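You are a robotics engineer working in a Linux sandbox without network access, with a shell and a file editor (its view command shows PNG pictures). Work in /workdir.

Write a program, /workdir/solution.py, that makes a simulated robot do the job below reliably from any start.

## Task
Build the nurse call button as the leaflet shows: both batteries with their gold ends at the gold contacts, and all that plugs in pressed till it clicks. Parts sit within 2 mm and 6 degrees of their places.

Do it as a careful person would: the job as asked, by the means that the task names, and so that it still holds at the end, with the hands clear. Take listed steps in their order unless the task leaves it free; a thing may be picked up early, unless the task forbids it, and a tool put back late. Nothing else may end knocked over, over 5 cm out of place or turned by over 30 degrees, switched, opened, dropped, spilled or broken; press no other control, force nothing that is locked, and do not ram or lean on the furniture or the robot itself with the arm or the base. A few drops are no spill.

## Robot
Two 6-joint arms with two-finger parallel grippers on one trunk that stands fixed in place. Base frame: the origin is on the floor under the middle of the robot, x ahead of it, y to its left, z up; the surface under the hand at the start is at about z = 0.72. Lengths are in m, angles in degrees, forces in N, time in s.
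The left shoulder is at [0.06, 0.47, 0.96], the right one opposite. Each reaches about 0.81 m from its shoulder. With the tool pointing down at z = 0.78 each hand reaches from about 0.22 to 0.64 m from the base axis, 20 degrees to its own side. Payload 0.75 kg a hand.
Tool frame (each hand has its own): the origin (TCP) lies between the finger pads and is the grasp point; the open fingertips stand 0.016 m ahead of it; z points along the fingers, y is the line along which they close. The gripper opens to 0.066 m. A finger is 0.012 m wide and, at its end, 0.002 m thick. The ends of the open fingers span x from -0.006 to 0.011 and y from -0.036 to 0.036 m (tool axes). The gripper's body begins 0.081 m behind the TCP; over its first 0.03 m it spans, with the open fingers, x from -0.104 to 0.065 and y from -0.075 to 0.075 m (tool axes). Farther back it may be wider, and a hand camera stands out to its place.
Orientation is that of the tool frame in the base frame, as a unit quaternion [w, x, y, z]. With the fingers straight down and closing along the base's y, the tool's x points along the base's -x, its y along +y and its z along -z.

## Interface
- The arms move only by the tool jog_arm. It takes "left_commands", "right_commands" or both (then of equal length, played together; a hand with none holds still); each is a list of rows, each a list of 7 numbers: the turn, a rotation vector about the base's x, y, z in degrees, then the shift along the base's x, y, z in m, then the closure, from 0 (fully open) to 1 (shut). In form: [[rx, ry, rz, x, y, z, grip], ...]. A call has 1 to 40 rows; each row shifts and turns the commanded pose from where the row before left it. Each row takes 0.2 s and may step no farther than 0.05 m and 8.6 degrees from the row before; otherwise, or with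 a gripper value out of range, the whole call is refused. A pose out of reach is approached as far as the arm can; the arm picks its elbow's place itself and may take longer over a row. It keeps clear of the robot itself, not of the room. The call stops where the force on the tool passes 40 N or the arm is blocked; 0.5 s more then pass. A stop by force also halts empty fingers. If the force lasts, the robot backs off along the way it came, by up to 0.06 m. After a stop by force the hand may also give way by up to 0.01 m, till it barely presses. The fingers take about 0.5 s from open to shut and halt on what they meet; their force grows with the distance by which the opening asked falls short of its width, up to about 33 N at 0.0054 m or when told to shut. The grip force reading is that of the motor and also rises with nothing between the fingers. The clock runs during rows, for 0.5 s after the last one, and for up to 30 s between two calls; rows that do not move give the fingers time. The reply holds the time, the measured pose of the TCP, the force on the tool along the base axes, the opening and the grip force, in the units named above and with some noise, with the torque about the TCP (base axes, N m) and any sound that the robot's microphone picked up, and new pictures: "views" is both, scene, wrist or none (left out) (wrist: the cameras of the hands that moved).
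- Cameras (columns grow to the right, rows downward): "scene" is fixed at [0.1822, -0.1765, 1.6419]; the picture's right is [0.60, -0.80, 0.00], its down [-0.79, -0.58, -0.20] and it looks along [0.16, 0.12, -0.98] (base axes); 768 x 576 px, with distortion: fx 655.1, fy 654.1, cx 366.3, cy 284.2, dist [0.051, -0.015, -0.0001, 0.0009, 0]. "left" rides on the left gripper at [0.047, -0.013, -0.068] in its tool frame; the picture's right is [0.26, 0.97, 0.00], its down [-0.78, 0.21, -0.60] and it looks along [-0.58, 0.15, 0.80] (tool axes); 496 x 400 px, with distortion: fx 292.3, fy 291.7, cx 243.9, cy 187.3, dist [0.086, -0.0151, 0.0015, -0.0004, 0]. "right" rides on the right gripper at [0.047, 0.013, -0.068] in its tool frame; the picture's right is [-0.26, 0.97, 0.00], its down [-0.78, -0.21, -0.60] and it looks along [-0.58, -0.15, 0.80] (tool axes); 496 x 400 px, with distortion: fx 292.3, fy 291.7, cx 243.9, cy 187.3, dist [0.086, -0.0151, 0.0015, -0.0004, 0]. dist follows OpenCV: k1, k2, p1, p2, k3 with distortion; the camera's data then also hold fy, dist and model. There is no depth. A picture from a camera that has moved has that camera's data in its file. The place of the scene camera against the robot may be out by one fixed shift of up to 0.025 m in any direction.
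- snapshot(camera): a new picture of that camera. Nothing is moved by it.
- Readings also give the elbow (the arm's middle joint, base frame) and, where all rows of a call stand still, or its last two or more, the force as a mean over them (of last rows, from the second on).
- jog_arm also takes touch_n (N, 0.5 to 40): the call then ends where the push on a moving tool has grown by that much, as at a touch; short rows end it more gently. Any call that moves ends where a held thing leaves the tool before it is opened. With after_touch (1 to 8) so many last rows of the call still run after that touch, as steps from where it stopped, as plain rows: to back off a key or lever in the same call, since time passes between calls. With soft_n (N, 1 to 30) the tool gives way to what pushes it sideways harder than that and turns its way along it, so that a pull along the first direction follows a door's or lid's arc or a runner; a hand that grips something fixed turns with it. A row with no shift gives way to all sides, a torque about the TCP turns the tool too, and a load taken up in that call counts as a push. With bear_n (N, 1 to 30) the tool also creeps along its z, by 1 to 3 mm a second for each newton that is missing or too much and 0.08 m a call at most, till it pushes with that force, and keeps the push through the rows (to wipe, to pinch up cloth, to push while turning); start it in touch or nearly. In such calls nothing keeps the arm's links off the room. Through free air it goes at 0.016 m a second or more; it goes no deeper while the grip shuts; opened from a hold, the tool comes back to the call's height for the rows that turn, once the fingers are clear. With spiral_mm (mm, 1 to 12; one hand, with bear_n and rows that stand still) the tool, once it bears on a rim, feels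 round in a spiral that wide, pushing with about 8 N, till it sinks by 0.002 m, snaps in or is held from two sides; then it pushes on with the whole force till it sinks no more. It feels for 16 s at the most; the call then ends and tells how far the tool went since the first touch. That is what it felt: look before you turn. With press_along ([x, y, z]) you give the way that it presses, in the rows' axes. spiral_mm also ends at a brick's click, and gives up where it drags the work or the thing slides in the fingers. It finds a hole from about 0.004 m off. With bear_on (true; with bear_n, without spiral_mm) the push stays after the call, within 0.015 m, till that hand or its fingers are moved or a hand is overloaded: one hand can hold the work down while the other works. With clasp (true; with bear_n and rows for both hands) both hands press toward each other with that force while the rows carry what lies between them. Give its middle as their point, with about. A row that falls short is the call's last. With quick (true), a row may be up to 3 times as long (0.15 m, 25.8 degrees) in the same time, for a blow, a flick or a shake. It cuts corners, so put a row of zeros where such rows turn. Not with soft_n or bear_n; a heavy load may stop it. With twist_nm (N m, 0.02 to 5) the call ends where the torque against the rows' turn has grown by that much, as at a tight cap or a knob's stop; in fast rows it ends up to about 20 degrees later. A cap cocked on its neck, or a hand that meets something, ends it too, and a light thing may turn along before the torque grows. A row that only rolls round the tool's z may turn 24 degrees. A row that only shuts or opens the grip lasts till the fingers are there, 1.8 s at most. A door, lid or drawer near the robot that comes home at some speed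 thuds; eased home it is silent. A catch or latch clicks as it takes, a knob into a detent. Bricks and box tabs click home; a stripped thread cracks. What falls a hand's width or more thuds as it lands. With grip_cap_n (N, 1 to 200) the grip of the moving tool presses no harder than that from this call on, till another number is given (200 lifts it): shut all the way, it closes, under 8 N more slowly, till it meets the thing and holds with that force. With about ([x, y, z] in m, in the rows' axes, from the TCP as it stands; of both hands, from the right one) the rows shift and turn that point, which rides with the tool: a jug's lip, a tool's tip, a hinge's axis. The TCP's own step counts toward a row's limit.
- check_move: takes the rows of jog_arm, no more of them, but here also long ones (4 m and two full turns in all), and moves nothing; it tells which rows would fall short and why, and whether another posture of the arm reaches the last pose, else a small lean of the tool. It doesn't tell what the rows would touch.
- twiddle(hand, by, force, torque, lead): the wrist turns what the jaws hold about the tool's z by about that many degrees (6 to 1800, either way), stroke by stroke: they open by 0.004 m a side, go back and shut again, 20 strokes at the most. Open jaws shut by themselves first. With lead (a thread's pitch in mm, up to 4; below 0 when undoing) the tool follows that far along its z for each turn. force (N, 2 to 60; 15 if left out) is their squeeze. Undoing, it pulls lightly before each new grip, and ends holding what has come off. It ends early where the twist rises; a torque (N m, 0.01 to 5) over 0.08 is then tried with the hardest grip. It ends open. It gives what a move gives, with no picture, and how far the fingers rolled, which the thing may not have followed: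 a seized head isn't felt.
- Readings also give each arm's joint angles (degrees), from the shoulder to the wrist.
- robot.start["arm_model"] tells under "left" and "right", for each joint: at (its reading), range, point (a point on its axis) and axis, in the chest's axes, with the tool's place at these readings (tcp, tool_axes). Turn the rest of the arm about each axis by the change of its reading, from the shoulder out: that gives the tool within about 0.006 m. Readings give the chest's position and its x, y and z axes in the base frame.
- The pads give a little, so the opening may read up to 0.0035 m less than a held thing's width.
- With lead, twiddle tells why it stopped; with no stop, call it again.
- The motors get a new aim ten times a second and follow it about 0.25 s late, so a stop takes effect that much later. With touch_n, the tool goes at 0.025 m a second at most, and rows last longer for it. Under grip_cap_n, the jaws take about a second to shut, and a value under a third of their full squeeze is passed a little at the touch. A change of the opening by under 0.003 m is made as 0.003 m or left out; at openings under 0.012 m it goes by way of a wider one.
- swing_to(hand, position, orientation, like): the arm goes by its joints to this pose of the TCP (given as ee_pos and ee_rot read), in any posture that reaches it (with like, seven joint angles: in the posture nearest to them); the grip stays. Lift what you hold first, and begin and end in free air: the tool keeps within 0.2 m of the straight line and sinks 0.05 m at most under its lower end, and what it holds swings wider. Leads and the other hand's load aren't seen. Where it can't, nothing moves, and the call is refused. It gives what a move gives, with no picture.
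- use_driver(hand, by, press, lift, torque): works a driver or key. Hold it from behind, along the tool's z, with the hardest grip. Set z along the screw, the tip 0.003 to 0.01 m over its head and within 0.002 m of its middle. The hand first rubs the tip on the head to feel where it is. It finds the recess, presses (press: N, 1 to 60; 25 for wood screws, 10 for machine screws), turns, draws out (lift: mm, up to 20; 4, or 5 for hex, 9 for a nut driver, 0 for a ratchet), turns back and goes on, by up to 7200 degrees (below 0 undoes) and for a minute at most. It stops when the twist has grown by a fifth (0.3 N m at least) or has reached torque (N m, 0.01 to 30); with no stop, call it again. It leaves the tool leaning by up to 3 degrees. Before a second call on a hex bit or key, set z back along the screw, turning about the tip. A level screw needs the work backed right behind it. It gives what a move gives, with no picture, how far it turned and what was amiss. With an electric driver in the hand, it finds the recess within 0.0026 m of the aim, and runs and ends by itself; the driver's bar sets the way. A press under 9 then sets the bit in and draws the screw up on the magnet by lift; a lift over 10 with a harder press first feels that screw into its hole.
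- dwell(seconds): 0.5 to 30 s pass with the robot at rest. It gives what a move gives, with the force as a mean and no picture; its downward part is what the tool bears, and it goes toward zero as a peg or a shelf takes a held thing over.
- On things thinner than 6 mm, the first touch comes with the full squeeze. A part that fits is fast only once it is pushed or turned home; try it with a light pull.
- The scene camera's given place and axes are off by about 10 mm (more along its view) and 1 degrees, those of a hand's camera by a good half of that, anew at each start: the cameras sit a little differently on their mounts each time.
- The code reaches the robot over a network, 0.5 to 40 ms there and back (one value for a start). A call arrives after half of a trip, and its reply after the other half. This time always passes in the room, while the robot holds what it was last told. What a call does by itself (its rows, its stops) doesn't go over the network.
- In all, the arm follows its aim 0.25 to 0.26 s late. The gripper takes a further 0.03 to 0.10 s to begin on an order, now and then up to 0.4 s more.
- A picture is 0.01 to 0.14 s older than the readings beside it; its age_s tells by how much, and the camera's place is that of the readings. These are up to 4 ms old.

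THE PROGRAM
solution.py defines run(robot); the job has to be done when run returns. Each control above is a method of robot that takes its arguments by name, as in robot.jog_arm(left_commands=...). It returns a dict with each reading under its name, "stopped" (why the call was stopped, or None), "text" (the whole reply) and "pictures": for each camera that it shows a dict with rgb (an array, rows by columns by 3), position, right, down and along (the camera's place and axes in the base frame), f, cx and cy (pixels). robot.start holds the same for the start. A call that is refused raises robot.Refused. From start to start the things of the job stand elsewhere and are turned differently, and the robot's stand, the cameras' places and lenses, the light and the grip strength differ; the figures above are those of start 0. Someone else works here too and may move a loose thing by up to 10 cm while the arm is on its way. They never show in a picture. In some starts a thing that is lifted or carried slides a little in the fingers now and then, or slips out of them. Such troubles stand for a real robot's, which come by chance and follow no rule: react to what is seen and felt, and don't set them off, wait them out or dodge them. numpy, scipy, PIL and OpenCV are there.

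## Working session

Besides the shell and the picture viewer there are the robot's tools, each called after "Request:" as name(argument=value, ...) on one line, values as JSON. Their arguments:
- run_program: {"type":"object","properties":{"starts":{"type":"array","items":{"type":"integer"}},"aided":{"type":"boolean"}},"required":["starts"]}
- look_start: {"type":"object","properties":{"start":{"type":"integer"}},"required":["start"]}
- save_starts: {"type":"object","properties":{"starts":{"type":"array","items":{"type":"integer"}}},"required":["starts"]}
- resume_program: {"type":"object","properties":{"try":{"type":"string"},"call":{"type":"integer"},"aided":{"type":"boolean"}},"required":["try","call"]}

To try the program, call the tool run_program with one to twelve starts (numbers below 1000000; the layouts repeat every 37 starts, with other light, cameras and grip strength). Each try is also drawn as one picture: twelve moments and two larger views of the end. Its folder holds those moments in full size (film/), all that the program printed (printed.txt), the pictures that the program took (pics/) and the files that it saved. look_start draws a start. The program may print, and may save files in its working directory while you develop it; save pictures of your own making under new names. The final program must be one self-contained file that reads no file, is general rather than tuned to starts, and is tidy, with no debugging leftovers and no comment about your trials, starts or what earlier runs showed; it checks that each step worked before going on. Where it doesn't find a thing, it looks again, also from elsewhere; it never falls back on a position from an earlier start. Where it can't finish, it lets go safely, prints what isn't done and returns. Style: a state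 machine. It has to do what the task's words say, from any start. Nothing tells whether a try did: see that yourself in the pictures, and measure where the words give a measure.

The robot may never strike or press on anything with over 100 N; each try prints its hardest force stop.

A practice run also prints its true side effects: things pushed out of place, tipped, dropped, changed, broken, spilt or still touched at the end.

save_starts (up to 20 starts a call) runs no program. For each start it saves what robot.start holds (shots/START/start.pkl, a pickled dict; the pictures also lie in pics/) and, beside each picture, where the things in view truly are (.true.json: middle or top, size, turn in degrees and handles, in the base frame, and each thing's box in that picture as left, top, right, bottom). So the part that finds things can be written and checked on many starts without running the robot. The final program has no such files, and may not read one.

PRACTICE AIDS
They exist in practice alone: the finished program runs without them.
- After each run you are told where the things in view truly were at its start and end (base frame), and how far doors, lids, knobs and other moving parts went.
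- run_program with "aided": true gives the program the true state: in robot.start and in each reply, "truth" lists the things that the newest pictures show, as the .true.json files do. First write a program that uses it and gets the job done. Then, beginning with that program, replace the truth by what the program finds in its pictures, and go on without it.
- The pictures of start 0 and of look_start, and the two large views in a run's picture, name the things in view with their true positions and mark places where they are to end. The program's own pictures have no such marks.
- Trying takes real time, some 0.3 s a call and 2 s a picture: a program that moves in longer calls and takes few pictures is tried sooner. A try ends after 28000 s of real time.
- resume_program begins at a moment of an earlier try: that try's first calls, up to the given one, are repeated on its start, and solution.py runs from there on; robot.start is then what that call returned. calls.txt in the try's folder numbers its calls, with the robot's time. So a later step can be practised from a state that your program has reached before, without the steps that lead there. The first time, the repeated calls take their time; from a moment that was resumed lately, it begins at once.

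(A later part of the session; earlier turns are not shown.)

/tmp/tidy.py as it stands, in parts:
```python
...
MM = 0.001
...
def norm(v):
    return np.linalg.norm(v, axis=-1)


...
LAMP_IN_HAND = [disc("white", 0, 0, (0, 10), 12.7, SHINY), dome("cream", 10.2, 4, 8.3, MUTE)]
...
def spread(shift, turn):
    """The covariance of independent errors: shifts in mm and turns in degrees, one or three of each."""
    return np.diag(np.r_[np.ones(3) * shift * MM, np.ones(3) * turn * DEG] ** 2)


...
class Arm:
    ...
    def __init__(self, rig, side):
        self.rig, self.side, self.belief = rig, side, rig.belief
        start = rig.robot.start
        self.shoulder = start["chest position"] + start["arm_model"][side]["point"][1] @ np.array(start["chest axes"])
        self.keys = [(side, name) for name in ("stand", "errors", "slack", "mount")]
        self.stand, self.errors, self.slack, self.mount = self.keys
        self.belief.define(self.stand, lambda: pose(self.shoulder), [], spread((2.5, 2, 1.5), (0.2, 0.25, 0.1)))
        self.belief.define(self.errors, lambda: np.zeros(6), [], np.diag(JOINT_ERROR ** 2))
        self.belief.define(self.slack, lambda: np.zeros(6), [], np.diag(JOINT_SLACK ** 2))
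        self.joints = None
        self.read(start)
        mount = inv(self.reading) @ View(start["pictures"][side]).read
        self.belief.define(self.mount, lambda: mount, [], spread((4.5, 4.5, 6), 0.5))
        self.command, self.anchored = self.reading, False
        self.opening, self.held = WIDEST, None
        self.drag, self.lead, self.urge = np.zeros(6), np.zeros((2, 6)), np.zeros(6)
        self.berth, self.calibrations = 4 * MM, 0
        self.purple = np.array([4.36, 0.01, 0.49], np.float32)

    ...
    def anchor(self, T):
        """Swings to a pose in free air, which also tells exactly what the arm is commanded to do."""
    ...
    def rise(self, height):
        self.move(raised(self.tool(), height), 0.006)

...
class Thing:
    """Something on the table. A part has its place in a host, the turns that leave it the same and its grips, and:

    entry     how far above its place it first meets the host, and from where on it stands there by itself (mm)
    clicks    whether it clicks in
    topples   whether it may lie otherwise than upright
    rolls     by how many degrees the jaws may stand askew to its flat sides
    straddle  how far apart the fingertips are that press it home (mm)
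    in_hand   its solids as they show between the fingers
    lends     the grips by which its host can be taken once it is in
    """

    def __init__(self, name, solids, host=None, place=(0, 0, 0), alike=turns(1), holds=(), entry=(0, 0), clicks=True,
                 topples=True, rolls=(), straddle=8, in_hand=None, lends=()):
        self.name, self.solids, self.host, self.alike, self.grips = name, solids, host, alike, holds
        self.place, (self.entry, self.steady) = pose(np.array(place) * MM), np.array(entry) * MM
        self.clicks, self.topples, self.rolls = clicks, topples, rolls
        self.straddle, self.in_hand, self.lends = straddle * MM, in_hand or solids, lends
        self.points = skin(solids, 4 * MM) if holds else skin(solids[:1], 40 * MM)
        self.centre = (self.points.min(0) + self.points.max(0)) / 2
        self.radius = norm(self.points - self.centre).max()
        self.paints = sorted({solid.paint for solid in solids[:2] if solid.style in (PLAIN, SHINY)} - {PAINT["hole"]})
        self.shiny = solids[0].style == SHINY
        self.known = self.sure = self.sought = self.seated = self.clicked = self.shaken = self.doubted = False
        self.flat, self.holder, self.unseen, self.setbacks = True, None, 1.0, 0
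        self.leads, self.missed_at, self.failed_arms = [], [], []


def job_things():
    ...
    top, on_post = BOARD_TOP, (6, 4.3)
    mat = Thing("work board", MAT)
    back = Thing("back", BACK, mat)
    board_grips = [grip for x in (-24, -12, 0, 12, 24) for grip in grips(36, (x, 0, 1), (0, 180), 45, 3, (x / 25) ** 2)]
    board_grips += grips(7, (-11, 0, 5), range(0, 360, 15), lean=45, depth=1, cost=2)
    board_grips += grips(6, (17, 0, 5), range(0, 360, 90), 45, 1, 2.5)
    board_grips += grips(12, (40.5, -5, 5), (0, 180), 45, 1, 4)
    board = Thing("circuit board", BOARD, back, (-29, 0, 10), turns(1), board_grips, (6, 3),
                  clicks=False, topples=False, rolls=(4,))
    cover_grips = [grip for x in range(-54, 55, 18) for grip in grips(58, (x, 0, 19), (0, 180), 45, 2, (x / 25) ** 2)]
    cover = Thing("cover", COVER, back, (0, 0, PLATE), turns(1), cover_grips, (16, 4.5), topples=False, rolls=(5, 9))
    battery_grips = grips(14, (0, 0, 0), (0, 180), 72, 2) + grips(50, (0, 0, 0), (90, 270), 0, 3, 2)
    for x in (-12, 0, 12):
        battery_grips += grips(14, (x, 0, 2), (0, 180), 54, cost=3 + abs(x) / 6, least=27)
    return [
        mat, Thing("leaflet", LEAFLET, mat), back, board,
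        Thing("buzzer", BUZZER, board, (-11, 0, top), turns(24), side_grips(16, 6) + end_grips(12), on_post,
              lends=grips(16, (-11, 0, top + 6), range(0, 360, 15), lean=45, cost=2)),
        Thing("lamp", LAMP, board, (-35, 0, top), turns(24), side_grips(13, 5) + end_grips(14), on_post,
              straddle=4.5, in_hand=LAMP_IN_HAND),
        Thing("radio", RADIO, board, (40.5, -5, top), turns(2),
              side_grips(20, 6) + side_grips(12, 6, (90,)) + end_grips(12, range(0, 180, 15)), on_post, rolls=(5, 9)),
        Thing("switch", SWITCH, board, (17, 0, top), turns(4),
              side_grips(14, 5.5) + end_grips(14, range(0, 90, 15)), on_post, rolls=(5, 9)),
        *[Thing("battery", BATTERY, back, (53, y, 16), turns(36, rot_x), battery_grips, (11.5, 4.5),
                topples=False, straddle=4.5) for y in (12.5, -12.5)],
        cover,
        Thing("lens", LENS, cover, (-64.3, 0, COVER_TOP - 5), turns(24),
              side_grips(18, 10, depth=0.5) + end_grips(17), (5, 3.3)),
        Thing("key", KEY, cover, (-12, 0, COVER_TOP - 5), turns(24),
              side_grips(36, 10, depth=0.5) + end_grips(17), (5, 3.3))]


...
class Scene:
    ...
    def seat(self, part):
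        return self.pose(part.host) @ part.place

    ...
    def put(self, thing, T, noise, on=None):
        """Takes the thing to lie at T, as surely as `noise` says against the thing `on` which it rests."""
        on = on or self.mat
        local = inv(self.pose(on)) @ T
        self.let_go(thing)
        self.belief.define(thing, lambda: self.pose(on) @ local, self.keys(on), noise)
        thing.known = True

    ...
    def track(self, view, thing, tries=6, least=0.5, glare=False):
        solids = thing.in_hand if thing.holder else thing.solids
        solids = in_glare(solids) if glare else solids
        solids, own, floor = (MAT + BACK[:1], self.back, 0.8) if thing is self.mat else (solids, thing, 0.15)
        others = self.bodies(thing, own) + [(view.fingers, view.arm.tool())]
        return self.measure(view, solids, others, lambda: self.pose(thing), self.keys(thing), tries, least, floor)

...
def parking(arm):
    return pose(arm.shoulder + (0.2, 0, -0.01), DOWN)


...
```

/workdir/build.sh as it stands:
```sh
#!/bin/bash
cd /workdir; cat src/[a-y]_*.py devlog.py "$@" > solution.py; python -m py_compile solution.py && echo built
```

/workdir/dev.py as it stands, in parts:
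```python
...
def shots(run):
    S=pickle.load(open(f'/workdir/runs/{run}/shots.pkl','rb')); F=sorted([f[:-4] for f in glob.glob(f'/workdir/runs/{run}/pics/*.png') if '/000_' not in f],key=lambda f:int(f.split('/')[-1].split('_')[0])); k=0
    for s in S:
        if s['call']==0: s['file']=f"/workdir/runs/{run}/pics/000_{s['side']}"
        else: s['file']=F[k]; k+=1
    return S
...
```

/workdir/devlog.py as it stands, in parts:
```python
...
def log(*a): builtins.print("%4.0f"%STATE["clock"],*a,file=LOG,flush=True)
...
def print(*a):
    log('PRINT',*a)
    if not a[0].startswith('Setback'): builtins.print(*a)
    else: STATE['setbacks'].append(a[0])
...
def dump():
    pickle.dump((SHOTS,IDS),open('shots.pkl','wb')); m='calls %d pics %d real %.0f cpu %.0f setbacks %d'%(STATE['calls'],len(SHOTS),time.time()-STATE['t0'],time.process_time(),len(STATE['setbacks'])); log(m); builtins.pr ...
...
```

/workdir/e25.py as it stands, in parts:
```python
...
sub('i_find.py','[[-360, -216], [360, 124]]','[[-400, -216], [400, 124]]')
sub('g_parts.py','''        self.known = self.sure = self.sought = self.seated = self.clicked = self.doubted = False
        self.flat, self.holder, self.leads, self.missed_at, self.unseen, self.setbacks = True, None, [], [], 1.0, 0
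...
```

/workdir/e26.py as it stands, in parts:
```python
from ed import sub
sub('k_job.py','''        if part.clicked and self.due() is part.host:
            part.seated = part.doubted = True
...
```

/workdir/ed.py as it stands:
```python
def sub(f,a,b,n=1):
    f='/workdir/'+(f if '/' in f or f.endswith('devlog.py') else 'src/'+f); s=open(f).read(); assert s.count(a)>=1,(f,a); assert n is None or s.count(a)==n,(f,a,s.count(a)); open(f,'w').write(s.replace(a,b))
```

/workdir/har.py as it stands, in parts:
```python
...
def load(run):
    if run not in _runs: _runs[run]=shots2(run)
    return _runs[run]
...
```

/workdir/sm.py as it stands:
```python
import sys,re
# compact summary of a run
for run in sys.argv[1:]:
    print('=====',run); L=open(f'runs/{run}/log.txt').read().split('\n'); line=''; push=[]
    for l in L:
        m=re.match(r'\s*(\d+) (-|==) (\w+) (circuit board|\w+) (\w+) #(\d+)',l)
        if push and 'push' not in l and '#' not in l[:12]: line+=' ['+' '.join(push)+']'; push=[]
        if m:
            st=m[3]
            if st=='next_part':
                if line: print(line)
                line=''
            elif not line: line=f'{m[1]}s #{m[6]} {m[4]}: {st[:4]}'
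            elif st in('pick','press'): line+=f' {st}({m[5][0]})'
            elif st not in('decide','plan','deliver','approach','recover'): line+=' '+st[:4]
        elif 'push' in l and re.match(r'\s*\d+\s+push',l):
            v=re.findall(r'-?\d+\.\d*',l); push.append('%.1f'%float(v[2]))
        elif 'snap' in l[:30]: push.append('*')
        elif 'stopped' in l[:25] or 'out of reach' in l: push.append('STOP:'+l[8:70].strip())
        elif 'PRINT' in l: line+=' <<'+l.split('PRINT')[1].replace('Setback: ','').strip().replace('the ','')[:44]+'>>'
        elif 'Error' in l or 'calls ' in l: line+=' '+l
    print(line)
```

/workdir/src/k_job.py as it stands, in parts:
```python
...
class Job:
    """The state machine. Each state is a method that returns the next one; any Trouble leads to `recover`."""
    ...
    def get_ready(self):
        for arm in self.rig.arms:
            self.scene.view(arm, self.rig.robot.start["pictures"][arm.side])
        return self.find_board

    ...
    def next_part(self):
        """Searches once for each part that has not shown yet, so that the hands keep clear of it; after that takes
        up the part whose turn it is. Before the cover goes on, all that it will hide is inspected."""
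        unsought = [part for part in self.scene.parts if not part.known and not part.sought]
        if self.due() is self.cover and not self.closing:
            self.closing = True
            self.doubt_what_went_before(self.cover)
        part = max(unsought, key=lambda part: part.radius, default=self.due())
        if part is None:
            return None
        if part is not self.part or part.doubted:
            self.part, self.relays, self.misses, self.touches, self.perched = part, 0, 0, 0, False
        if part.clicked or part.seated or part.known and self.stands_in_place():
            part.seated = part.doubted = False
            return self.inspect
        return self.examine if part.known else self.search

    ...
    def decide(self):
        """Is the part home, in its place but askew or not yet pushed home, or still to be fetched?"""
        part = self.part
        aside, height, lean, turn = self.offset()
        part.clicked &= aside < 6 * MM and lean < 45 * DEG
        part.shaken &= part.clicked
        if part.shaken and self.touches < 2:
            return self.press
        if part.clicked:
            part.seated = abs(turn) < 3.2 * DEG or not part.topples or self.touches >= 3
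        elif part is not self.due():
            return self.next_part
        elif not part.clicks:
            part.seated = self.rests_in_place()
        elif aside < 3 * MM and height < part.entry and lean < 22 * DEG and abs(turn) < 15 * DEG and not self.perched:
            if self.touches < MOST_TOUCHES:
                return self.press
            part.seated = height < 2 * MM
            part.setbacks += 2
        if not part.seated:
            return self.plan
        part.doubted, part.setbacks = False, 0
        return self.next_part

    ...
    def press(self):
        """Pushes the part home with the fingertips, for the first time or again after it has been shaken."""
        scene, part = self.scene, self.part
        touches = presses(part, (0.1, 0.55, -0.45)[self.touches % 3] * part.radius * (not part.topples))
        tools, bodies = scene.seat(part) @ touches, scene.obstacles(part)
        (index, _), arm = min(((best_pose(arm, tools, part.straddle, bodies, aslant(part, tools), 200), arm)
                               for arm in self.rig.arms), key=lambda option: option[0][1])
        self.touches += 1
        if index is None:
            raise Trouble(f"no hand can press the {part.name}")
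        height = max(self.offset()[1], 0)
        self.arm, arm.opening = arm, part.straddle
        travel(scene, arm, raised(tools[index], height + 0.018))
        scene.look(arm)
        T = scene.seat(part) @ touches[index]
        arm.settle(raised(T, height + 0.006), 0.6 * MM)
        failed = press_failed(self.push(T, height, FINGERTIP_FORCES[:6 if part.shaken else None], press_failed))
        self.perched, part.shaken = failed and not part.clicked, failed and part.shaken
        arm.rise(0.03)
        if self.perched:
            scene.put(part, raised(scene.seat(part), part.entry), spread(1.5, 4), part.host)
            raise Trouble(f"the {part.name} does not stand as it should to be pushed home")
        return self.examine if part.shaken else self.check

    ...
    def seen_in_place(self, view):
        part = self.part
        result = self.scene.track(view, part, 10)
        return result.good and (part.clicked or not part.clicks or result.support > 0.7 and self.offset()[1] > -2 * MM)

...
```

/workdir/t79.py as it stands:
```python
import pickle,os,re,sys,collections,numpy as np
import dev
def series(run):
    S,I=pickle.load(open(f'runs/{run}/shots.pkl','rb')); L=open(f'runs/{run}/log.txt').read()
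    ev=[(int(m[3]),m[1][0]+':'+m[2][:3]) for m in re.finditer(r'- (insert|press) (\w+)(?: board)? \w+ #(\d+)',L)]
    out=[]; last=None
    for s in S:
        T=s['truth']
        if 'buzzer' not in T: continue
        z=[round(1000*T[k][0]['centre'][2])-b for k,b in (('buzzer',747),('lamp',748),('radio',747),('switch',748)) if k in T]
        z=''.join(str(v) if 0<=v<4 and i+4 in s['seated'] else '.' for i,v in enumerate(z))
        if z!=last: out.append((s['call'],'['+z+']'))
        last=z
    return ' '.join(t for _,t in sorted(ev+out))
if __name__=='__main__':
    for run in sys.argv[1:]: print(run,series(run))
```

```bash
cd /workdir && cat > e27.py <<'E'
from ed import sub
sub('k_job.py','''        up the part whose turn it is. Before the cover goes on, all that it will hide is inspected."""
        unsought = [part for part in self.scene.parts if not part.known and not part.sought]
''','''        up the part whose turn it is. Plugs that have been shaken come first, and before the cover goes on, all that
        it will hide is inspected."""
        unsought = [part for part in self.scene.parts if not part.known and not part.sought]
        for plug in self.scene.plugs:
            plug.doubted |= plug.shaken and plug.seated
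''')
sub('k_job.py','''        part.doubted, part.setbacks = False, 0
''','''        part.doubted, part.shaken, part.setbacks = False, False, 0
''')
sub('k_job.py','''failed and part.shaken
        arm.rise(0.03)
''','''failed and part.shaken
        arm.opening += 5 * MM
        arm.rise(0.03)
''')
sub('k_job.py','result = self.scene.track(view, part, 10)\n','result = self.scene.track(view, part, 10, part.shows)\n')
sub('g_parts.py','''    in_hand   its solids''','''    shows     the least share of its outline that a picture shows when it is in its place
    in_hand   its solids''')
sub('g_parts.py','straddle=8, in_hand=None','straddle=8, shows=0.7, in_hand=None')
sub('g_parts.py','self.clicks, self.topples, self.rolls = clicks, topples, rolls','self.clicks, self.topples, self.rolls, self.shows = clicks, topples, rolls, shows')
sub('g_parts.py','clicks=False, topples=False, rolls=(4,))','clicks=False, topples=False, rolls=(4,), shows=0.5)')
sub('g_parts.py','straddle=4.5, in_hand=LAMP_IN_HAND','straddle=4.5, shows=0.6, in_hand=LAMP_IN_HAND')
sub('g_parts.py','topples=False, straddle=4.5) for y','topples=False, straddle=4.5, shows=0.5) for y')
E
python e27.py
cat > probe7.py <<'E'

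AM={'left': {'point': [[0.06, 0.47, -0.048], [0.06, 0.47, 0.0], [0.06, 0.47, 0.0], [0.1786, 0.3004, 0.2252], [0.2932, 0.1364, 0.2238], [0.3505, 0.0545, 0.2231], [0.3492, 0.0563, 0.1184]]}, 'right': {'point': [[0.06, -0.47, -0.0481], [0.06, -0.47, 0.0], [0.06, -0.47, 0.0], [0.1123, -0.4436, 0.3002], [0.2907, -0.3536, 0.2906], [0.3798, -0.3085, 0.2858], [0.3779, -0.3096, 0.1811]]}}
def run(robot):
    s=robot.start
    s.setdefault('arm_model',AM); s['pictures']=dict(s.get('pictures') or {})
    for c in ('left','right'): s['pictures'][c]=robot.snapshot(camera=c)['pictures'][c]
    job=Job(robot); sc=job.scene
    for a in job.rig.arms: a.anchor(parking(a))
    old=job.find_board
    def fb():
        n=old()
        for p in sc.parts[:5]:
            sc.put(p,sc.seat(p),spread(.5,.5),p.host); p.seated=p.known=True; p.clicked=p.clicks
        for p in sc.plugs[:3]: p.shaken=True
        for p in sc.parts: p.sought=True
        return n
    job.find_board=fb
    oldn=job.next_part
    def nx():
        n=oldn()
        return None if job.part.name=='battery' else n
    job.next_part=nx
    try: job.run()
    except Exception: log(traceback.format_exc()); builtins.print('CRASH',traceback.format_exc()[-300:])
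    dump()
E
./build.sh probe7.py; cat src/[a-y]_*.py > /tmp/tidy.py && python lint.py /tmp/tidy.py; sed -n 344,349p runs/049_start254/calls.txt | cut -c1-150
```

```text
built
unused names ['_', '__init__']
unused attrs []
undefined []
  local unused __init__ {'row'}
120 0
130 0
140 0
344 786.2 s jog_arm
345 788.2 s jog_arm
346 789.5 s jog_arm
347 789.5 s snapshot
348 792.6 s jog_arm
349 792.6 s snapshot
```

Request:
resume_program(try="049_start254", call=347, aided=true)

```text
start 254: the program ran to its end; ended at 1148 s after 164 calls; force stops 0; side effects: none; picture: runs/050_start254/film.png
truly, at the start (base frame, m): circuit board middle [0.595, 0.15, 0.741], turned -90.0 degrees; signal lamp middle [0.572, 0.075, 0.736], turned 155.0 degrees; round buzzer middle [0.504, 0.126, 0.735], turned 98.0 degrees; push switch middle [0.51, 0.155, 0.736], turned -90.0 degrees; radio module middle [0.355, 0.136, 0.726], turned 2.0 degrees; battery cell middle [0.56, -0.212, 0.736], turned 48.0 degrees; battery cell middle [0.502, -0.237, 0.736], turned 139.0 degrees; call unit cover middle [0.427, -0.02, 0.742], turned -60.0 degrees; round call key middle [0.365, -0.305, 0.733], turned -108.0 degrees; lamp lens middle [0.399, -0.144, 0.737], turned -145.0 degrees; purple work board middle [0.51, -0.035, 0.728], turned -90.0 degrees; call unit back middle [0.56, -0.035, 0.739], turned -90.0 degrees
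truly, at the end (base frame, m): circuit board middle [0.559, -0.007, 0.743], turned -90.0 degrees; signal lamp middle [0.559, 0.028, 0.748], turned 135.0 degrees; round buzzer middle [0.559, 0.004, 0.747], turned 19.0 degrees; push switch middle [0.559, -0.024, 0.748], turned 178.0 degrees; radio module middle [0.554, -0.047, 0.747], turned -91.0 degrees; battery cell middle [0.561, -0.213, 0.736], turned 48.0 degrees; battery cell middle [0.503, -0.236, 0.736], turned 139.0 degrees; call unit cover middle [0.427, -0.02, 0.742], turned -60.0 degrees; round call key middle [0.364, -0.305, 0.733], turned -108.0 degrees; lamp lens middle [0.399, -0.144, 0.737], turned -145.0 degrees
Not done: battery, battery, cover, lens, key not fitted.
calls 162 pics 38 real 956 cpu 51 setbacks 1
```

```bash
cd /workdir && export OMP_NUM_THREADS=1; python sm.py 050_start254 | cut -c1-400; grep -E "buzzer" runs/050_start254/log.txt | cut -c1-160 | head -40
```

```text
===== 050_start254
835s #16 buzzer: insp <<buzzer does not show in its place.>>
871s #25 circuit board: insp
874s #27 buzzer: insp exam pick(l) set_ [-1.0 -1.4] exam pick(l) inse [5.1 2.1 2.1 * -0.7 -0.3] chec
1041s #98 lamp: insp press(l) [0.1 -0.0 -0.3 -0.4 -0.6 -0.9 0.2] chec
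1068s #119 radio: insp press(l) [1.4 0.8 0.6 0.3 0.3 0.3 0.6] chec
1102s #137 switch: insp press(r) [2.3 1.7 1.3 0.9 0.9 0.9 1.0] chec
1138s #160 battery: fini <<Not done: battery, battery, cover, lens, key>> 1148 calls 162 pics 38 real 956 cpu 51 setbacks 1
 835 - inspect buzzer right #16 cpu 19   
 839    v8 buzzer BAD 14/43 s2.9 [-1.1 -0.9 -0.9] [ 1.2 -2.2 -0.2]
 855    v9 buzzer BAD 18/68 s0.9 [ 0.2  0.3 -0.3] [-0.6 -0.9 -0. ]
 870    v10 buzzer BAD 28/59 s1.5 [-0.2 -0.7 -0.8] [ 0.9 -0.4  0. ]
 870 PRINT Setback: the buzzer does not show in its place.
 870 - recover buzzer right #24 cpu 21   
 871 == next_part buzzer right #25 cpu 21   
 874 - inspect buzzer right #27 cpu 22   
 876    v12 buzzer BAD 14/43 s3.0 [-0.5 -1.4 -1. ] [ 2.3 -1.4  0.2]
 893    v13 buzzer BAD 20/68 s1.0 [ 0.2  0.3 -0.5] [-0.8 -0.5 -0. ]
 908    v14 buzzer BAD 27/54 s1.8 [-0.2 -0.8 -1. ] [ 1.  -0.9  0.1]
 908 - examine buzzer right #35 cpu 24   
 912     id14 buzzer [15] merit 1.16 odd 0.15 sure 0 U[-48.3  -6.9  21.9] tilt 102 yaw -73 | err [0.7 0.1 1.9] tilt 90 yaw 108 1.8s
 932     id15 buzzer [15, 16, 17] merit 1.03 odd 0.15 sure 0 U[-49.4  -6.9  20.5] tilt 101 yaw -72 | err [-0.4  0.1  0.5] tilt 90 yaw 108 4.1s
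 932    v17 buzzer ok 44/58 s1.7 [-0.3  0.8  0.3] [ 4.6  1.6 -0. ]
 932 - decide buzzer left #42 cpu 32 U[-50.2  -7.2  21.3] tilt 96 yaw -72 | err [-1.2 -0.2  1.3] tilt 90 yaw 108 [ 7.   9.3 95.9  0.4] 
 932 - plan buzzer left #42 cpu 32   
 932 - pick buzzer left #42 cpu 36   
 944    v18 buzzer ok 43/54 s0.5 [-0.3  0.2  0. ] [ 0.1  0.  -0.1]
 946    v19 buzzer ok 61/76 s2.3 [ 0.3 -0.7 -1. ] [ 0.7  0.3 -1.5]
 959 - deliver buzzer left #55 cpu 37 U[-50.2  -7.9  46.1] tilt 94 yaw -91 | err [-0.2  0.1  0.1] tilt 90 yaw 107  [ 3.2 -0.  -0.6] [ 0.1 -0.2  0. ]
 959    v20 buzzer ok 49/52 s1.2 [ 0.4 -0.5 -0.1] [ 0.4  0.1 -0.7]
 959 - set_down buzzer left #56 cpu 41   [ 2.6  0.2 -0.2] [0.4 0.1 0.6]
 973    v21 buzzer ok 52/52 s0.5 [ 0.1 -0.   0.2] [-0.3 -0.  -0.1]
 984 - examine buzzer left #65 cpu 42   
 987     id18 buzzer [22] merit 1.36 odd 0.00 sure 1 U[-188.9  -97.8    6.1] tilt 1 yaw 89 | err [-0.9  0.2  0.1] tilt 0 yaw -134 1.5s
 987    v22 buzzer ok 44/61 s0.3 [-0.  -0.1  0.2] [-0.2 -0.   0. ]
 987 - decide buzzer left #67 cpu 44 U[-188.9  -97.9    6.1] tilt 1 yaw 89 | err [-0.9  0.1  0.1] tilt 0 yaw -134 [178.  -12.3   1.7   0. ] 
 987 - plan buzzer left #67 cpu 44   
 987 - pick buzzer left #67 cpu 45   
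1000    v23 buzzer ok 46/46 s1.2 [ 0.5 -0.2  0.9] [ 0.2 -0.2  0. ]
1001    v24 buzzer ok 50/56 s0.6 [ 0.  -0.3  0.1] [-0.  -0.2  0. ]
1009 - deliver buzzer left #77 cpu 46 U[-187.5  -98.2   36.8] tilt 1 yaw -30 | err [-0.5 -0.2 -0.2] tilt 3 yaw -131  [0.3 0.  0.4] [-0.1 -0.1 -0. ]
1009    v25 buzzer ok 38/38 s1.3 [0.2 0.4 0.7] [ 0.7 -0.8 -0.1]
1009 - approach buzzer left #78 cpu 46   [ 1.  -0.1 -0. ] [-0.5  0.9 -0. ]
1019    v26 buzzer ok 38/38 s0.8 [-0.3  0.  -0.3] [-0.1  0.1 -0.1]
1021    v27 buzzer ok 36/39 s0.8 [-0.  -0.1 -0.3] [-0.4  0.1 -0.1]
1021 - insert buzzer left #83 cpu 47   [0.7 0.1 0.4] [-0.9  1.2  0. ]
1040 - check buzzer left #96 cpu 47   
1041    v28 buzzer ok 48/50 s2.2 [0.3 0.4 0.5] [ 1.  -2.8 -0.4]
```

```bash
cd /workdir && ./build.sh && rm -rf src_v26 && cp -r src src_v26 && cat src/[a-y]_*.py > tidy_v26.py
```

```text
built
```

Request:
run_program(starts=[291,266,293,285,279,271,277,288,289,275], aided=true)

```text
start 291: the program ran to its end; ended at 1886 s after 886 calls; force stops 0; side effects: none; picture: runs/051_start291/film.png
truly, at the start (base frame, m): circuit board middle [0.595, 0.15, 0.741], turned -90.0 degrees; signal lamp middle [0.572, 0.075, 0.736], turned 155.0 degrees; round buzzer middle [0.504, 0.126, 0.735], turned 98.0 degrees; push switch middle [0.51, 0.155, 0.736], turned -90.0 degrees; radio module middle [0.355, 0.136, 0.726], turned 1.0 degrees; battery cell middle [0.56, -0.212, 0.736], turned 48.0 degrees; battery cell middle [0.502, -0.237, 0.736], turned 139.0 degrees; call unit cover middle [0.427, -0.02, 0.742], turned -60.0 degrees; round call key middle [0.365, -0.305, 0.733], turned -108.0 degrees; lamp lens middle [0.399, -0.144, 0.737], turned -146.0 degrees; purple work board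 middle [0.51, -0.035, 0.728], turned -90.0 degrees; call unit back middle [0.56, -0.035, 0.739], turned -90.0 degrees
truly, at the end (base frame, m): circuit board middle [0.559, -0.007, 0.743], turned -90.0 degrees; push switch middle [0.559, -0.024, 0.748], turned 177.0 degrees; radio module middle [0.554, -0.047, 0.747], turned 92.0 degrees; call unit cover middle [0.559, -0.035, 0.748], turned -90.0 degrees; round call key middle [0.559, -0.023, 0.764], turned 90.0 degrees; lamp lens middle [0.559, 0.029, 0.764], turned -8.0 degrees
The call button is built.
calls 886 pics 188 real 3300 cpu 484 setbacks 6

start 266: the program ran to its end; ended at 2850 s after 1350 calls; force stops 0; side effects: none; picture: runs/051_start266/film.png
truly, at the start (base frame, m): circuit board middle [0.595, 0.2, 0.741], turned -90.0 degrees; signal lamp middle [0.388, 0.337, 0.726], turned -130.0 degrees; round buzzer middle [0.492, 0.127, 0.735], turned -124.0 degrees; push switch middle [0.505, 0.169, 0.736], turned 130.0 degrees; radio module middle [0.361, 0.253, 0.726], turned 12.0 degrees; battery cell middle [0.532, -0.12, 0.736], turned -138.0 degrees; battery cell middle [0.385, -0.215, 0.736], turned 15.0 degrees; call unit cover middle [0.44, 0.015, 0.742], turned -90.0 degrees; round call key middle [0.566, -0.223, 0.737], turned 75.0 degrees; lamp lens middle [0.377, 0.044, 0.737], turned 95.0 degrees; purple work board middle [0.51, 0.015, 0.728], turned -90.0 degrees; call unit back middle [0.56, 0.015, 0.739], turned -90.0 degrees
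truly, at the end (base frame, m): call unit cover middle [0.56, 0.015, 0.748], turned -90.0 degrees; round call key middle [0.56, 0.027, 0.764], turned 47.0 degrees; lamp lens middle [0.56, 0.079, 0.764], turned -2.0 degrees
The call button is built.
calls 1350 pics 257 real 4588 cpu 609 setbacks 15

start 293: the program ran to its end; ended at 1611 s after 773 calls; force stops 0; side effects: none; picture: runs/051_start293/film.png
truly, at the start (base frame, m): circuit board middle [0.595, 0.1, 0.741], turned -90.0 degrees; signal lamp middle [0.516, 0.112, 0.736], turned -3.0 degrees; round buzzer middle [0.459, -0.087, 0.735], turned 8.0 degrees; push switch middle [0.498, -0.122, 0.736], turned -174.0 degrees; radio module middle [0.417, 0.177, 0.735], turned -157.0 degrees; battery cell middle [0.473, -0.313, 0.736], turned -33.0 degrees; battery cell middle [0.544, -0.218, 0.736], turned 86.0 degrees; call unit cover middle [0.44, 0.026, 0.742], turned 107.0 degrees; round call key middle [0.387, -0.149, 0.737], turned 149.0 degrees; lamp lens middle [0.36, -0.126, 0.729], turned -89.0 degrees; purple work board middle [0.51, -0.085, 0.728], turned -90.0 degrees; call unit back middle [0.56, -0.085, 0.739], turned -90.0 degrees
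truly, at the end (base frame, m): circuit board middle [0.561, -0.055, 0.743], turned -90.0 degrees; push switch middle [0.561, -0.072, 0.748], turned 89.0 degrees; radio module middle [0.556, -0.095, 0.747], turned 91.0 degrees; battery cell middle [0.574, -0.137, 0.745], turned -89.0 degrees; battery cell middle [0.549, -0.137, 0.745], turned -91.0 degrees; call unit cover middle [0.562, -0.084, 0.748], turned -90.0 degrees; round call key middle [0.562, -0.072, 0.764], turned -15.0 degrees; lamp lens middle [0.562, -0.02, 0.764], turned -54.0 degrees
The call button is built.
calls 773 pics 159 real 3011 cpu 370 setbacks 0

start 285: the program ran to its end; ended at 1497 s after 743 calls; force stops 0; side effects: none; picture: runs/051_start285/film.png
truly, at the start (base frame, m): circuit board middle [0.545, 0.2, 0.741], turned -90.0 degrees; signal lamp middle [0.351, 0.313, 0.727], turned 134.0 degrees; round buzzer middle [0.455, 0.047, 0.735], turned 83.0 degrees; push switch middle [0.421, 0.165, 0.736], turned 83.0 degrees; radio module middle [0.343, 0.133, 0.735], turned 121.0 degrees; battery cell middle [0.537, -0.13, 0.737], turned 116.0 degrees; battery cell middle [0.526, -0.217, 0.736], turned 14.0 degrees; call unit cover middle [0.387, -0.083, 0.742], turned 75.0 degrees; round call key middle [0.315, -0.219, 0.733], turned -51.0 degrees; lamp lens middle [0.609, -0.22, 0.729], turned -88.0 degrees; purple work board middle [0.46, 0.015, 0.728], turned -90.0 degrees; call unit back middle [0.51, 0.015, 0.739], turned -90.0 degrees; call button leaflet middle [0.698, 0.03, 0.853], turned -89.0 degrees
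truly, at the end (base frame, m): call unit cover middle [0.51, 0.015, 0.748], turned -90.0 degrees; round call key middle [0.51, 0.027, 0.764], turned 70.0 degrees; lamp lens middle [0.51, 0.079, 0.764], turned -79.0 degrees
The call button is built.
calls 743 pics 159 real 2799 cpu 329 setbacks 2

start 279: the program ran to its end; ended at 1551 s after 749 calls; force stops 0; side effects: none; picture: runs/051_start279/film.png
truly, at the start (base frame, m): circuit board middle [0.495, 0.05, 0.741], turned -90.0 degrees; signal lamp middle [0.267, 0.135, 0.727], turned -176.0 degrees; round buzzer middle [0.382, -0.005, 0.735], turned 141.0 degrees; push switch middle [0.362, 0.051, 0.736], turned 95.0 degrees; radio module middle [0.361, 0.124, 0.735], turned -10.0 degrees; battery cell middle [0.467, -0.279, 0.736], turned -75.0 degrees; battery cell middle [0.442, -0.356, 0.736], turned 180.0 degrees; call unit cover middle [0.34, -0.135, 0.742], turned -90.0 degrees; round call key middle [0.264, 0.01, 0.733], turned 137.0 degrees; lamp lens middle [0.283, -0.357, 0.737], turned 149.0 degrees; purple work board middle [0.41, -0.135, 0.728], turned -90.0 degrees; call unit back middle [0.46, -0.135, 0.739], turned -90.0 degrees; call button leaflet middle [0.652, -0.129, 0.853], turned -90.0 degrees
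truly, at the end (base frame, m): call unit cover middle [0.459, -0.136, 0.748], turned -90.0 degrees; round call key middle [0.459, -0.124, 0.764], turned -175.0 degrees; lamp lens middle [0.459, -0.072, 0.764], turned 60.0 degrees; purple work board middle [0.41, -0.136, 0.728], turned -90.0 degrees; call unit back middle [0.459, -0.136, 0.739], turned -90.0 degrees
The call button is built.
calls 749 pics 159 real 2934 cpu 421 setbacks 2

start 271: the program ran to its end; ended at 1463 s after 664 calls; force stops 0; side effects: none; picture: runs/051_start271/film.png
truly, at the start (base frame, m): circuit board middle [0.495, 0.15, 0.741], turned -90.0 degrees; signal lamp middle [0.553, 0.212, 0.726], turned 82.0 degrees; round buzzer middle [0.358, 0.033, 0.735], turned 93.0 degrees; push switch middle [0.438, 0.109, 0.736], turned -88.0 degrees; radio module middle [0.524, -0.048, 0.735], turned -40.0 degrees; battery cell middle [0.285, -0.239, 0.736], turned -76.0 degrees; battery cell middle [0.287, -0.082, 0.736], turned 156.0 degrees; call unit cover middle [0.364, -0.268, 0.742], turned -99.0 degrees; round call key middle [0.289, -0.176, 0.737], turned -85.0 degrees; lamp lens middle [0.28, 0.034, 0.737], turned 32.0 degrees; call unit back middle [0.46, -0.035, 0.739], turned -90.0 degrees; purple work board middle [0.41, -0.035, 0.728], turned -90.0 degrees; call button leaflet middle [0.645, -0.035, 0.853], turned -90.0 degrees
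truly, at the end (base frame, m): circuit board middle [0.459, -0.007, 0.743], turned -90.0 degrees; push switch middle [0.459, -0.024, 0.748], turned -89.0 degrees; radio module middle [0.454, -0.047, 0.747], turned -88.0 degrees; call unit cover middle [0.46, -0.036, 0.748], turned -90.0 degrees; round call key middle [0.46, -0.024, 0.764], turned 50.0 degrees; lamp lens middle [0.46, 0.028, 0.764], turned -54.0 degrees
The call button is built.
calls 664 pics 156 real 2798 cpu 362 setbacks 3

start 277: the program ran to its end; ended at 1344 s after 684 calls; force stops 0; side effects: none; picture: runs/051_start277/film.png
truly, at the start (base frame, m): circuit board middle [0.495, 0.2, 0.741], turned -90.0 degrees; signal lamp middle [0.344, 0.148, 0.736], turned -144.0 degrees; round buzzer middle [0.409, -0.03, 0.735], turned 176.0 degrees; push switch middle [0.45, 0.202, 0.736], turned -111.0 degrees; radio module middle [0.543, 0.256, 0.735], turned 0.0 degrees; battery cell middle [0.516, 0.058, 0.736], turned -103.0 degrees; battery cell middle [0.521, -0.038, 0.736], turned -84.0 degrees; call unit cover middle [0.34, 0.015, 0.742], turned -90.0 degrees; round call key middle [0.284, -0.263, 0.737], turned -41.0 degrees; lamp lens middle [0.26, -0.119, 0.729], turned -90.0 degrees; purple work board middle [0.41, 0.015, 0.728], turned -90.0 degrees; call unit back middle [0.46, 0.015, 0.739], turned -90.0 degrees; call button leaflet middle [0.645, 0.015, 0.853], turned -90.0 degrees
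truly, at the end (base frame, m): circuit board middle [0.459, 0.043, 0.743], turned -90.0 degrees; push switch middle [0.459, 0.026, 0.748], turned 0.0 degrees; radio module middle [0.454, 0.003, 0.747], turned -93.0 degrees; call unit cover middle [0.459, 0.014, 0.748], turned -90.0 degrees; round call key middle [0.459, 0.026, 0.764], turned -164.0 degrees; lamp lens middle [0.459, 0.078, 0.764], turned -162.0 degrees
The call button is built.
calls 684 pics 143 real 2705 cpu 315 setbacks 0

start 288: the program ran to its end; ended at 1605 s after 811 calls; force stops 0; side effects: none; picture: runs/051_start288/film.png
truly, at the start (base frame, m): circuit board middle [0.545, 0.2, 0.741], turned -90.0 degrees; signal lamp middle [0.354, 0.28, 0.736], turned 123.0 degrees; round buzzer middle [0.491, 0.138, 0.735], turned -57.0 degrees; push switch middle [0.49, 0.195, 0.736], turned -87.0 degrees; radio module middle [0.312, 0.027, 0.726], turned 66.0 degrees; battery cell middle [0.373, -0.218, 0.736], turned 163.0 degrees; battery cell middle [0.522, -0.234, 0.736], turned -149.0 degrees; call unit cover middle [0.388, 0.062, 0.742], turned -96.0 degrees; round call key middle [0.35, -0.154, 0.737], turned -177.0 degrees; lamp lens middle [0.441, -0.206, 0.737], turned -54.0 degrees; purple work board middle [0.46, 0.015, 0.728], turned -90.0 degrees; call unit back middle [0.51, 0.015, 0.739], turned -90.0 degrees; call button leaflet middle [0.695, 0.015, 0.853], turned -90.0 degrees
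truly, at the end (base frame, m): call unit cover middle [0.509, 0.016, 0.748], turned -90.0 degrees; round call key middle [0.509, 0.028, 0.764], turned -116.0 degrees; lamp lens middle [0.509, 0.08, 0.764], turned -152.0 degrees
The call button is built.
calls 811 pics 170 real 3012 cpu 366 setbacks 0

start 289: the program ran to its end; ended at 1341 s after 663 calls; force stops 0; side effects: none; picture: runs/051_start289/film.png
truly, at the start (base frame, m): circuit board middle [0.545, 0.1, 0.741], turned -90.0 degrees; signal lamp middle [0.347, 0.185, 0.736], turned -79.0 degrees; round buzzer middle [0.453, 0.003, 0.735], turned 147.0 degrees; push switch middle [0.501, 0.1, 0.736], turned -94.0 degrees; radio module middle [0.366, 0.03, 0.735], turned -16.0 degrees; battery cell middle [0.36, -0.2, 0.736], turned -8.0 degrees; battery cell middle [0.355, -0.327, 0.736], turned -64.0 degrees; call unit cover middle [0.39, -0.085, 0.742], turned -90.0 degrees; round call key middle [0.484, -0.33, 0.737], turned -145.0 degrees; lamp lens middle [0.303, -0.115, 0.729], turned 88.0 degrees; purple work board middle [0.46, -0.085, 0.728], turned -90.0 degrees; call unit back middle [0.51, -0.085, 0.739], turned -90.0 degrees; call button leaflet middle [0.699, -0.103, 0.853], turned -91.0 degrees
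truly, at the end (base frame, m): push switch middle [0.51, -0.073, 0.748], turned -89.0 degrees; battery cell middle [0.497, -0.138, 0.745], turned -90.0 degrees; call unit cover middle [0.51, -0.085, 0.748], turned -90.0 degrees; round call key middle [0.51, -0.073, 0.764], turned 33.0 degrees; lamp lens middle [0.51, -0.021, 0.764], turned 70.0 degrees
The call button is built.
calls 663 pics 140 real 2629 cpu 325 setbacks 1

start 275: the program ran to its end; ended at 1358 s after 690 calls; force stops 0; side effects: none; picture: runs/051_start275/film.png
truly, at the start (base frame, m): circuit board middle [0.495, 0.1, 0.741], turned -90.0 degrees; signal lamp middle [0.288, 0.096, 0.736], turned -96.0 degrees; round buzzer middle [0.365, 0.084, 0.735], turned 108.0 degrees; push switch middle [0.41, 0.105, 0.736], turned -90.0 degrees; radio module middle [0.299, 0.055, 0.735], turned 114.0 degrees; battery cell middle [0.476, -0.312, 0.736], turned 35.0 degrees; battery cell middle [0.425, -0.292, 0.736], turned -90.0 degrees; call unit cover middle [0.324, -0.072, 0.742], turned -65.0 degrees; round call key middle [0.286, -0.294, 0.737], turned -37.0 degrees; lamp lens middle [0.488, -0.196, 0.737], turned 66.0 degrees; call unit back middle [0.46, -0.085, 0.739], turned -90.0 degrees; purple work board middle [0.41, -0.085, 0.728], turned -90.0 degrees; call button leaflet middle [0.645, -0.085, 0.853], turned -90.0 degrees
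truly, at the end (base frame, m): circuit board middle [0.459, -0.057, 0.743], turned -90.0 degrees; signal lamp middle [0.459, -0.022, 0.748], turned -107.0 degrees; battery cell middle [0.472, -0.138, 0.745], turned -88.0 degrees; battery cell middle [0.447, -0.138, 0.745], turned -90.0 degrees; call unit cover middle [0.459, -0.085, 0.748], turned -90.0 degrees; round call key middle [0.459, -0.073, 0.764], turned 142.0 degrees; lamp lens middle [0.459, -0.021, 0.764], turned -151.0 degrees
The call button is built.
calls 690 pics 145 real 2705 cpu 372 setbacks 3
```

```bash
cd /workdir && export OMP_NUM_THREADS=1; R=$(ls runs | grep ^051); python t79.py $R | sed 's/i:cir i:buz//' | cut -c1-420; cat > t86.py <<'E'
import pickle,sys,numpy as np,dev
NOM={'circuit board':((-29,0),743),'buzzer':((-40,0),747),'lamp':((-64,0),748),'radio':((11.5,-5),747),'switch':((-12,0),748),'battery':((53,12.5),745)}
for run in sys.argv[1:]:
    S,I=pickle.load(open(f'runs/{run}/shots.pkl','rb')); T=S[-1]['truth']
    b=T['back'][0]; a=np.radians(b['yaw']); R=np.array([[np.cos(a),np.sin(a)],[-np.sin(a),np.cos(a)]]); o=[]
    for k in NOM:
        for t in T[k]:
            u=R@(np.array(t['centre'][:2])-b['centre'][:2])*1000
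            if k=='battery': u[1]=abs(u[1])
            o.append('%s d%.0f z%+.0f t%.0f y%s'%(k[:3],np.linalg.norm(u-NOM[k][0]),t['centre'][2]*1000-NOM[k][1],t['tilt'],'%+.0f'%((t['yaw']-b['yaw']+45)%90-45) if k in('radio','switch') else '%.0f'%((t['yaw']-b['yaw']+180)%360-180) if k=='battery' else ''))
    print(run[4:],' | '.join(o))
E
python t86.py $R; python sm.py $R | grep -E "=====|STOP|<<" | grep -v "is built" | cut -c1-330
```

```text
051_start266 [....]  [0...] i:lam [00..] [.0..] p:buz [00..] i:rad p:rad [.0..] p:buz [0...] p:lam [00..] i:rad p:rad [.0..] p:buz [0...] p:lam [00..] i:rad p:rad [.00.] p:buz [0.0.] p:lam [000.] i:swi [001.] [.010] p:buz [0.10] p:lam [00.0] p:rad [0000] i:bat p:bat i:bat p:bat [.000] [0.00] [00.0] [000.] [0000] i:cov p:cov i:len i:key p:key
051_start271 [....]  [0...] i:lam [1...] [.0..] p:buz [00..] i:rad [.00.] p:buz [0.0.] p:lam [000.] i:swi [.000] p:buz [0.00] p:lam [00.0] p:rad [0000] i:bat i:bat [.000] [0.00] [00.0] [000.] [0000] i:cov i:len i:key
051_start275 [....]  [0...] i:lam [.0..] p:buz [00..] i:rad [.00.] p:buz [0.0.] p:lam [000.] i:swi [.000] p:buz [0.00] p:lam [00.0] p:rad [0000] p:bat i:bat [.000] [0.00] [00.0] [000.] [0000] i:cov i:len i:len p:len i:key
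051_start277 [....]  [0...] i:lam [.0..] p:buz [00..] i:rad [.00.] p:buz [0.0.] p:lam [000.] i:swi i:swi [111.] [.110] p:buz [0.10] p:lam [00.0] p:rad [0000] i:bat i:bat [.000] [0.00] [00.0] [000.] [0000] i:cov i:len i:key
051_start279 [....]  [0...] i:lam [.0..] p:buz [00..] i:rad [.00.] p:buz [0.0.] p:lam [000.] i:swi [.000] p:buz [0.00] p:lam [00.0] p:rad [0000] i:bat i:bat [.000] [0.00] [00.0] [000.] [0000] i:cov p:cov i:len i:key
051_start285 [....]  [0...] i:lam [.0..] p:buz [00..] i:rad [11..] [.10.] p:buz [0.0.] p:lam [000.] i:swi [.000] p:buz [0.00] p:lam [00.0] p:rad [0000] i:bat i:bat [.000] [0.00] [00.0] [000.] [0000] i:cov i:len i:key
051_start288 [....]  [0...] i:lam [.0..] p:buz [00..] i:rad [000.] [.00.] p:buz [0.0.] p:lam p:lam [000.] i:swi [.000] p:buz [0.00] p:lam [00.0] p:rad [0000] i:bat i:bat [.000] [0.00] [00.0] [000.] [0000] i:cov i:len p:len i:key
051_start289 [....]  [0...] i:lam [.0..] p:buz [00..] i:rad [000.] [.00.] p:buz [0.0.] p:lam [000.] i:swi [.000] p:buz [0.00] p:lam [00.0] p:rad [0000] i:bat i:bat [.000] [0.00] [00.0] [000.] [0000] i:cov i:len i:key
051_start291 [....]  p:buz [1...] i:lam [.0..] p:buz [00..] i:rad [01..] [.11.] p:buz [.10.] [0.0.] p:lam [000.] i:swi [001.] [.010] p:buz [0.10] p:lam [00.0] p:rad [0000] i:bat i:bat p:bat [.000] [0.00] [00.0] [000.] [0000] i:cov i:len p:len i:key
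051_start293 [....]  [0...] i:lam [.0..] p:buz [00..] i:rad [000.] [.00.] p:buz [0.0.] p:lam [000.] i:swi [001.] [.010] p:buz [0.10] p:lam [00.0] p:rad [0000] i:bat i:bat [.000] [0.00] [00.0] [000.] [0000] i:cov i:len p:len i:key
start266 cir d1 z+0 t0 y | buz d1 z+0 t0 y | lam d1 z+0 t0 y | rad d1 z+0 t0 y+3 | swi d1 z+0 t1 y+1 | bat d0 z+1 t9 y-1
start271 cir d1 z+0 t0 y | buz d1 z+0 t0 y | lam d0 z+0 t0 y | rad d1 z+0 t0 y+2 | swi d1 z+0 t0 y+1 | bat d1 z+0 t12 y1 | bat d1 z+0 t8 y0
start275 cir d1 z+0 t0 y | buz d1 z+0 t0 y | lam d1 z+0 t0 y | rad d0 z+0 t0 y+0 | swi d1 z+0 t0 y+0 | bat d0 z+0 t153 y2 | bat d0 z+0 t8 y0
start277 cir d0 z+0 t0 y | buz d0 z+0 t0 y | lam d0 z+0 t0 y | rad d0 z+0 t0 y-3 | swi d0 z+0 t0 y+0 | bat d0 z+0 t37 y-1 | bat d0 z+1 t2 y0
start279 cir d1 z+0 t0 y | buz d1 z+0 t0 y | lam d1 z+0 t0 y | rad d0 z+0 t0 y-1 | swi d1 z+0 t0 y+0 | bat d1 z+0 t61 y0 | bat d1 z+0 t9 y0
start285 cir d1 z+0 t0 y | buz d1 z+0 t0 y | lam d1 z+0 t0 y | rad d2 z+0 t0 y-2 | swi d1 z+0 t0 y-1 | bat d1 z+0 t28 y0 | bat d0 z+0 t27 y-1
start288 cir d1 z+0 t0 y | buz d1 z+0 t0 y | lam d1 z+0 t0 y | rad d0 z+0 t0 y+1 | swi d1 z+0 t0 y+0 | bat d1 z+0 t22 y0 | bat d0 z+0 t9 y0
start289 cir d0 z+0 t0 y | buz d0 z+0 t0 y | lam d0 z+0 t0 y | rad d1 z+0 t0 y+0 | swi d0 z+0 t0 y+1 | bat d1 z+0 t9 y0 | bat d0 z+0 t9 y0
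start291 cir d1 z+0 t0 y | buz d1 z+0 t0 y | lam d1 z+0 t0 y | rad d0 z+0 t0 y+2 | swi d1 z+0 t1 y-3 | bat d0 z+1 t17 y0 | bat d1 z+0 t27 y0
start293 cir d1 z+0 t0 y | buz d1 z+0 t0 y | lam d1 z+0 t0 y | rad d1 z+0 t0 y+1 | swi d1 z+0 t0 y-1 | bat d1 z+0 t7 y1 | bat d1 z+0 t19 y-1
===== 051_start266
177s #21 radio: sear exam <<radio is not where it was.>>
271s #37 circuit board: exam pick(l) [STOP:#61 stopped in row 5 (left hand): the held thing left the tool] <<part slipped out of left hand.>>
678s #247 radio: exam pick(l) set_ [0.2 0.0] exam pick(r) inse [4.4 3.1 2.7 2.3 1.6 1.6] chec insp press(r) <<radio does not stand as it should to be push>> [6.3 -5.6 -5.9]
899s #367 radio: exam pick(l) <<fingers did not close on radio as they shoul>>
1004s #389 radio: exam pick(r) set_ [0.9 1.0] exam pick(r) inse [5.3 4.4] [4.0 3.8 3.7 3.5 3.6] chec press(r) <<radio does not stand as it should to be push>> [2.2 -7.1 -7.2]
1274s #529 radio: exam <<radio is not where it was.>>
1298s #536 radio: sear exam pick(l) <<fingers do not get round radio.>>
1418s #571 radio: exam pick(l) <<fingers do not get round radio.>>
1501s #603 radio: exam pick(l) <<fingers do not get round radio.>>
1592s #632 radio: exam pick(r) <<fingers do not get round radio.>>
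2168s #939 radio: insp press(l) [2.3 1.7 1.2 0.9 0.6 0.4 1.3] chec <<no hand can take radio as it lies.>>
2210s #962 radio: insp <<no hand can take radio as it lies.>>
2429s #1103 radio: insp <<no hand can take radio as it lies.>>
2432s #1105 radio: insp <<no hand can take radio as it lies.>>
2434s #1107 radio: insp <<no hand can take radio as it lies.>>
===== 051_start271
338s #105 lamp: exam <<no hand can take lamp as it lies.>>
358s #111 lamp: exam <<no hand can take lamp as it lies.>>
386s #117 lamp: exam <<no hand can take lamp as it lies.>>
===== 051_start275
926s #411 battery: exam pick(r) [STOP:#433 stopped in row 25 (right hand): the held thing left the t] <<part slipped out of right hand.>>
1081s #511 cover: exam pick(r) [STOP:#530 stopped in row 5 (right hand): the held thing left the to] <<part slipped out of right hand.>>
1304s #658 key: exam <<key is not where it was.>>
===== 051_start277
===== 051_start279
164s #21 lamp: sear exam <<lamp is not where it was.>>
497s #130 buzzer: sear exam <<buzzer is not where it was.>>
===== 051_start285
310s #102 radio: sear exam <<radio is not where it was.>>
500s #194 radio: sear exam <<radio is not where it was.>>
===== 051_start288
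===== 051_start289
462s #161 radio: exam <<radio is not where it was.>>
===== 051_start291
199s #27 radio: sear exam <<radio is not where it was.>>
487s #140 lamp: exam <<lamp is not where it was.>>
585s #203 radio: sear exam <<radio is not where it was.>>
652s #222 radio: exam pick(l) set_ <<radio cannot be brought down there.>> put_ set_ [2.6 0.4] exam pick(l) set_ [3.0 3.3] exam pick(r) <<fingers do not get round radio.>>
882s #320 radio: exam pick(r) <<radio is not where it was.>>
===== 051_start293
```

```bash
cd /workdir && cat src/[a-y]_*.py > solution.py && cmp solution.py tidy_v26.py && python -m py_compile solution.py && python lint.py solution.py; awk 'length>120' solution.py | wc -l; wc -l solution.py; grep -nE "open\(|pickle|truth|import " solution.py; grep -niE "#.*|\"\"\".*" solution.py | grep -iE "trial|start [0-9]|earlier run|layout|debug|todo" ; sed -n 1,22p solution.py
```

```text
unused names ['_', '__init__']
unused attrs []
undefined []
  local unused __init__ {'row'}
120 0
130 0
140 0
0
2340 solution.py
1:import copy
2:import functools
3:import itertools
5:import cv2
6:import numpy as np
7:from scipy.spatial.transform import Rotation
import copy
import functools
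import itertools

import cv2
import numpy as np
from scipy.spatial.transform import Rotation

MM = 0.001
DEG = np.pi / 180
UP = np.array([0.0, 0.0, 1.0])


# ---------------------------------------------------------------- poses (4 x 4 matrices)

def pose(place=(0, 0, 0), turn=None):
    T = np.eye(4)
    T[:3, 3] = place
    if turn is not None:
        T[:3, :3] = turn
    return T
```

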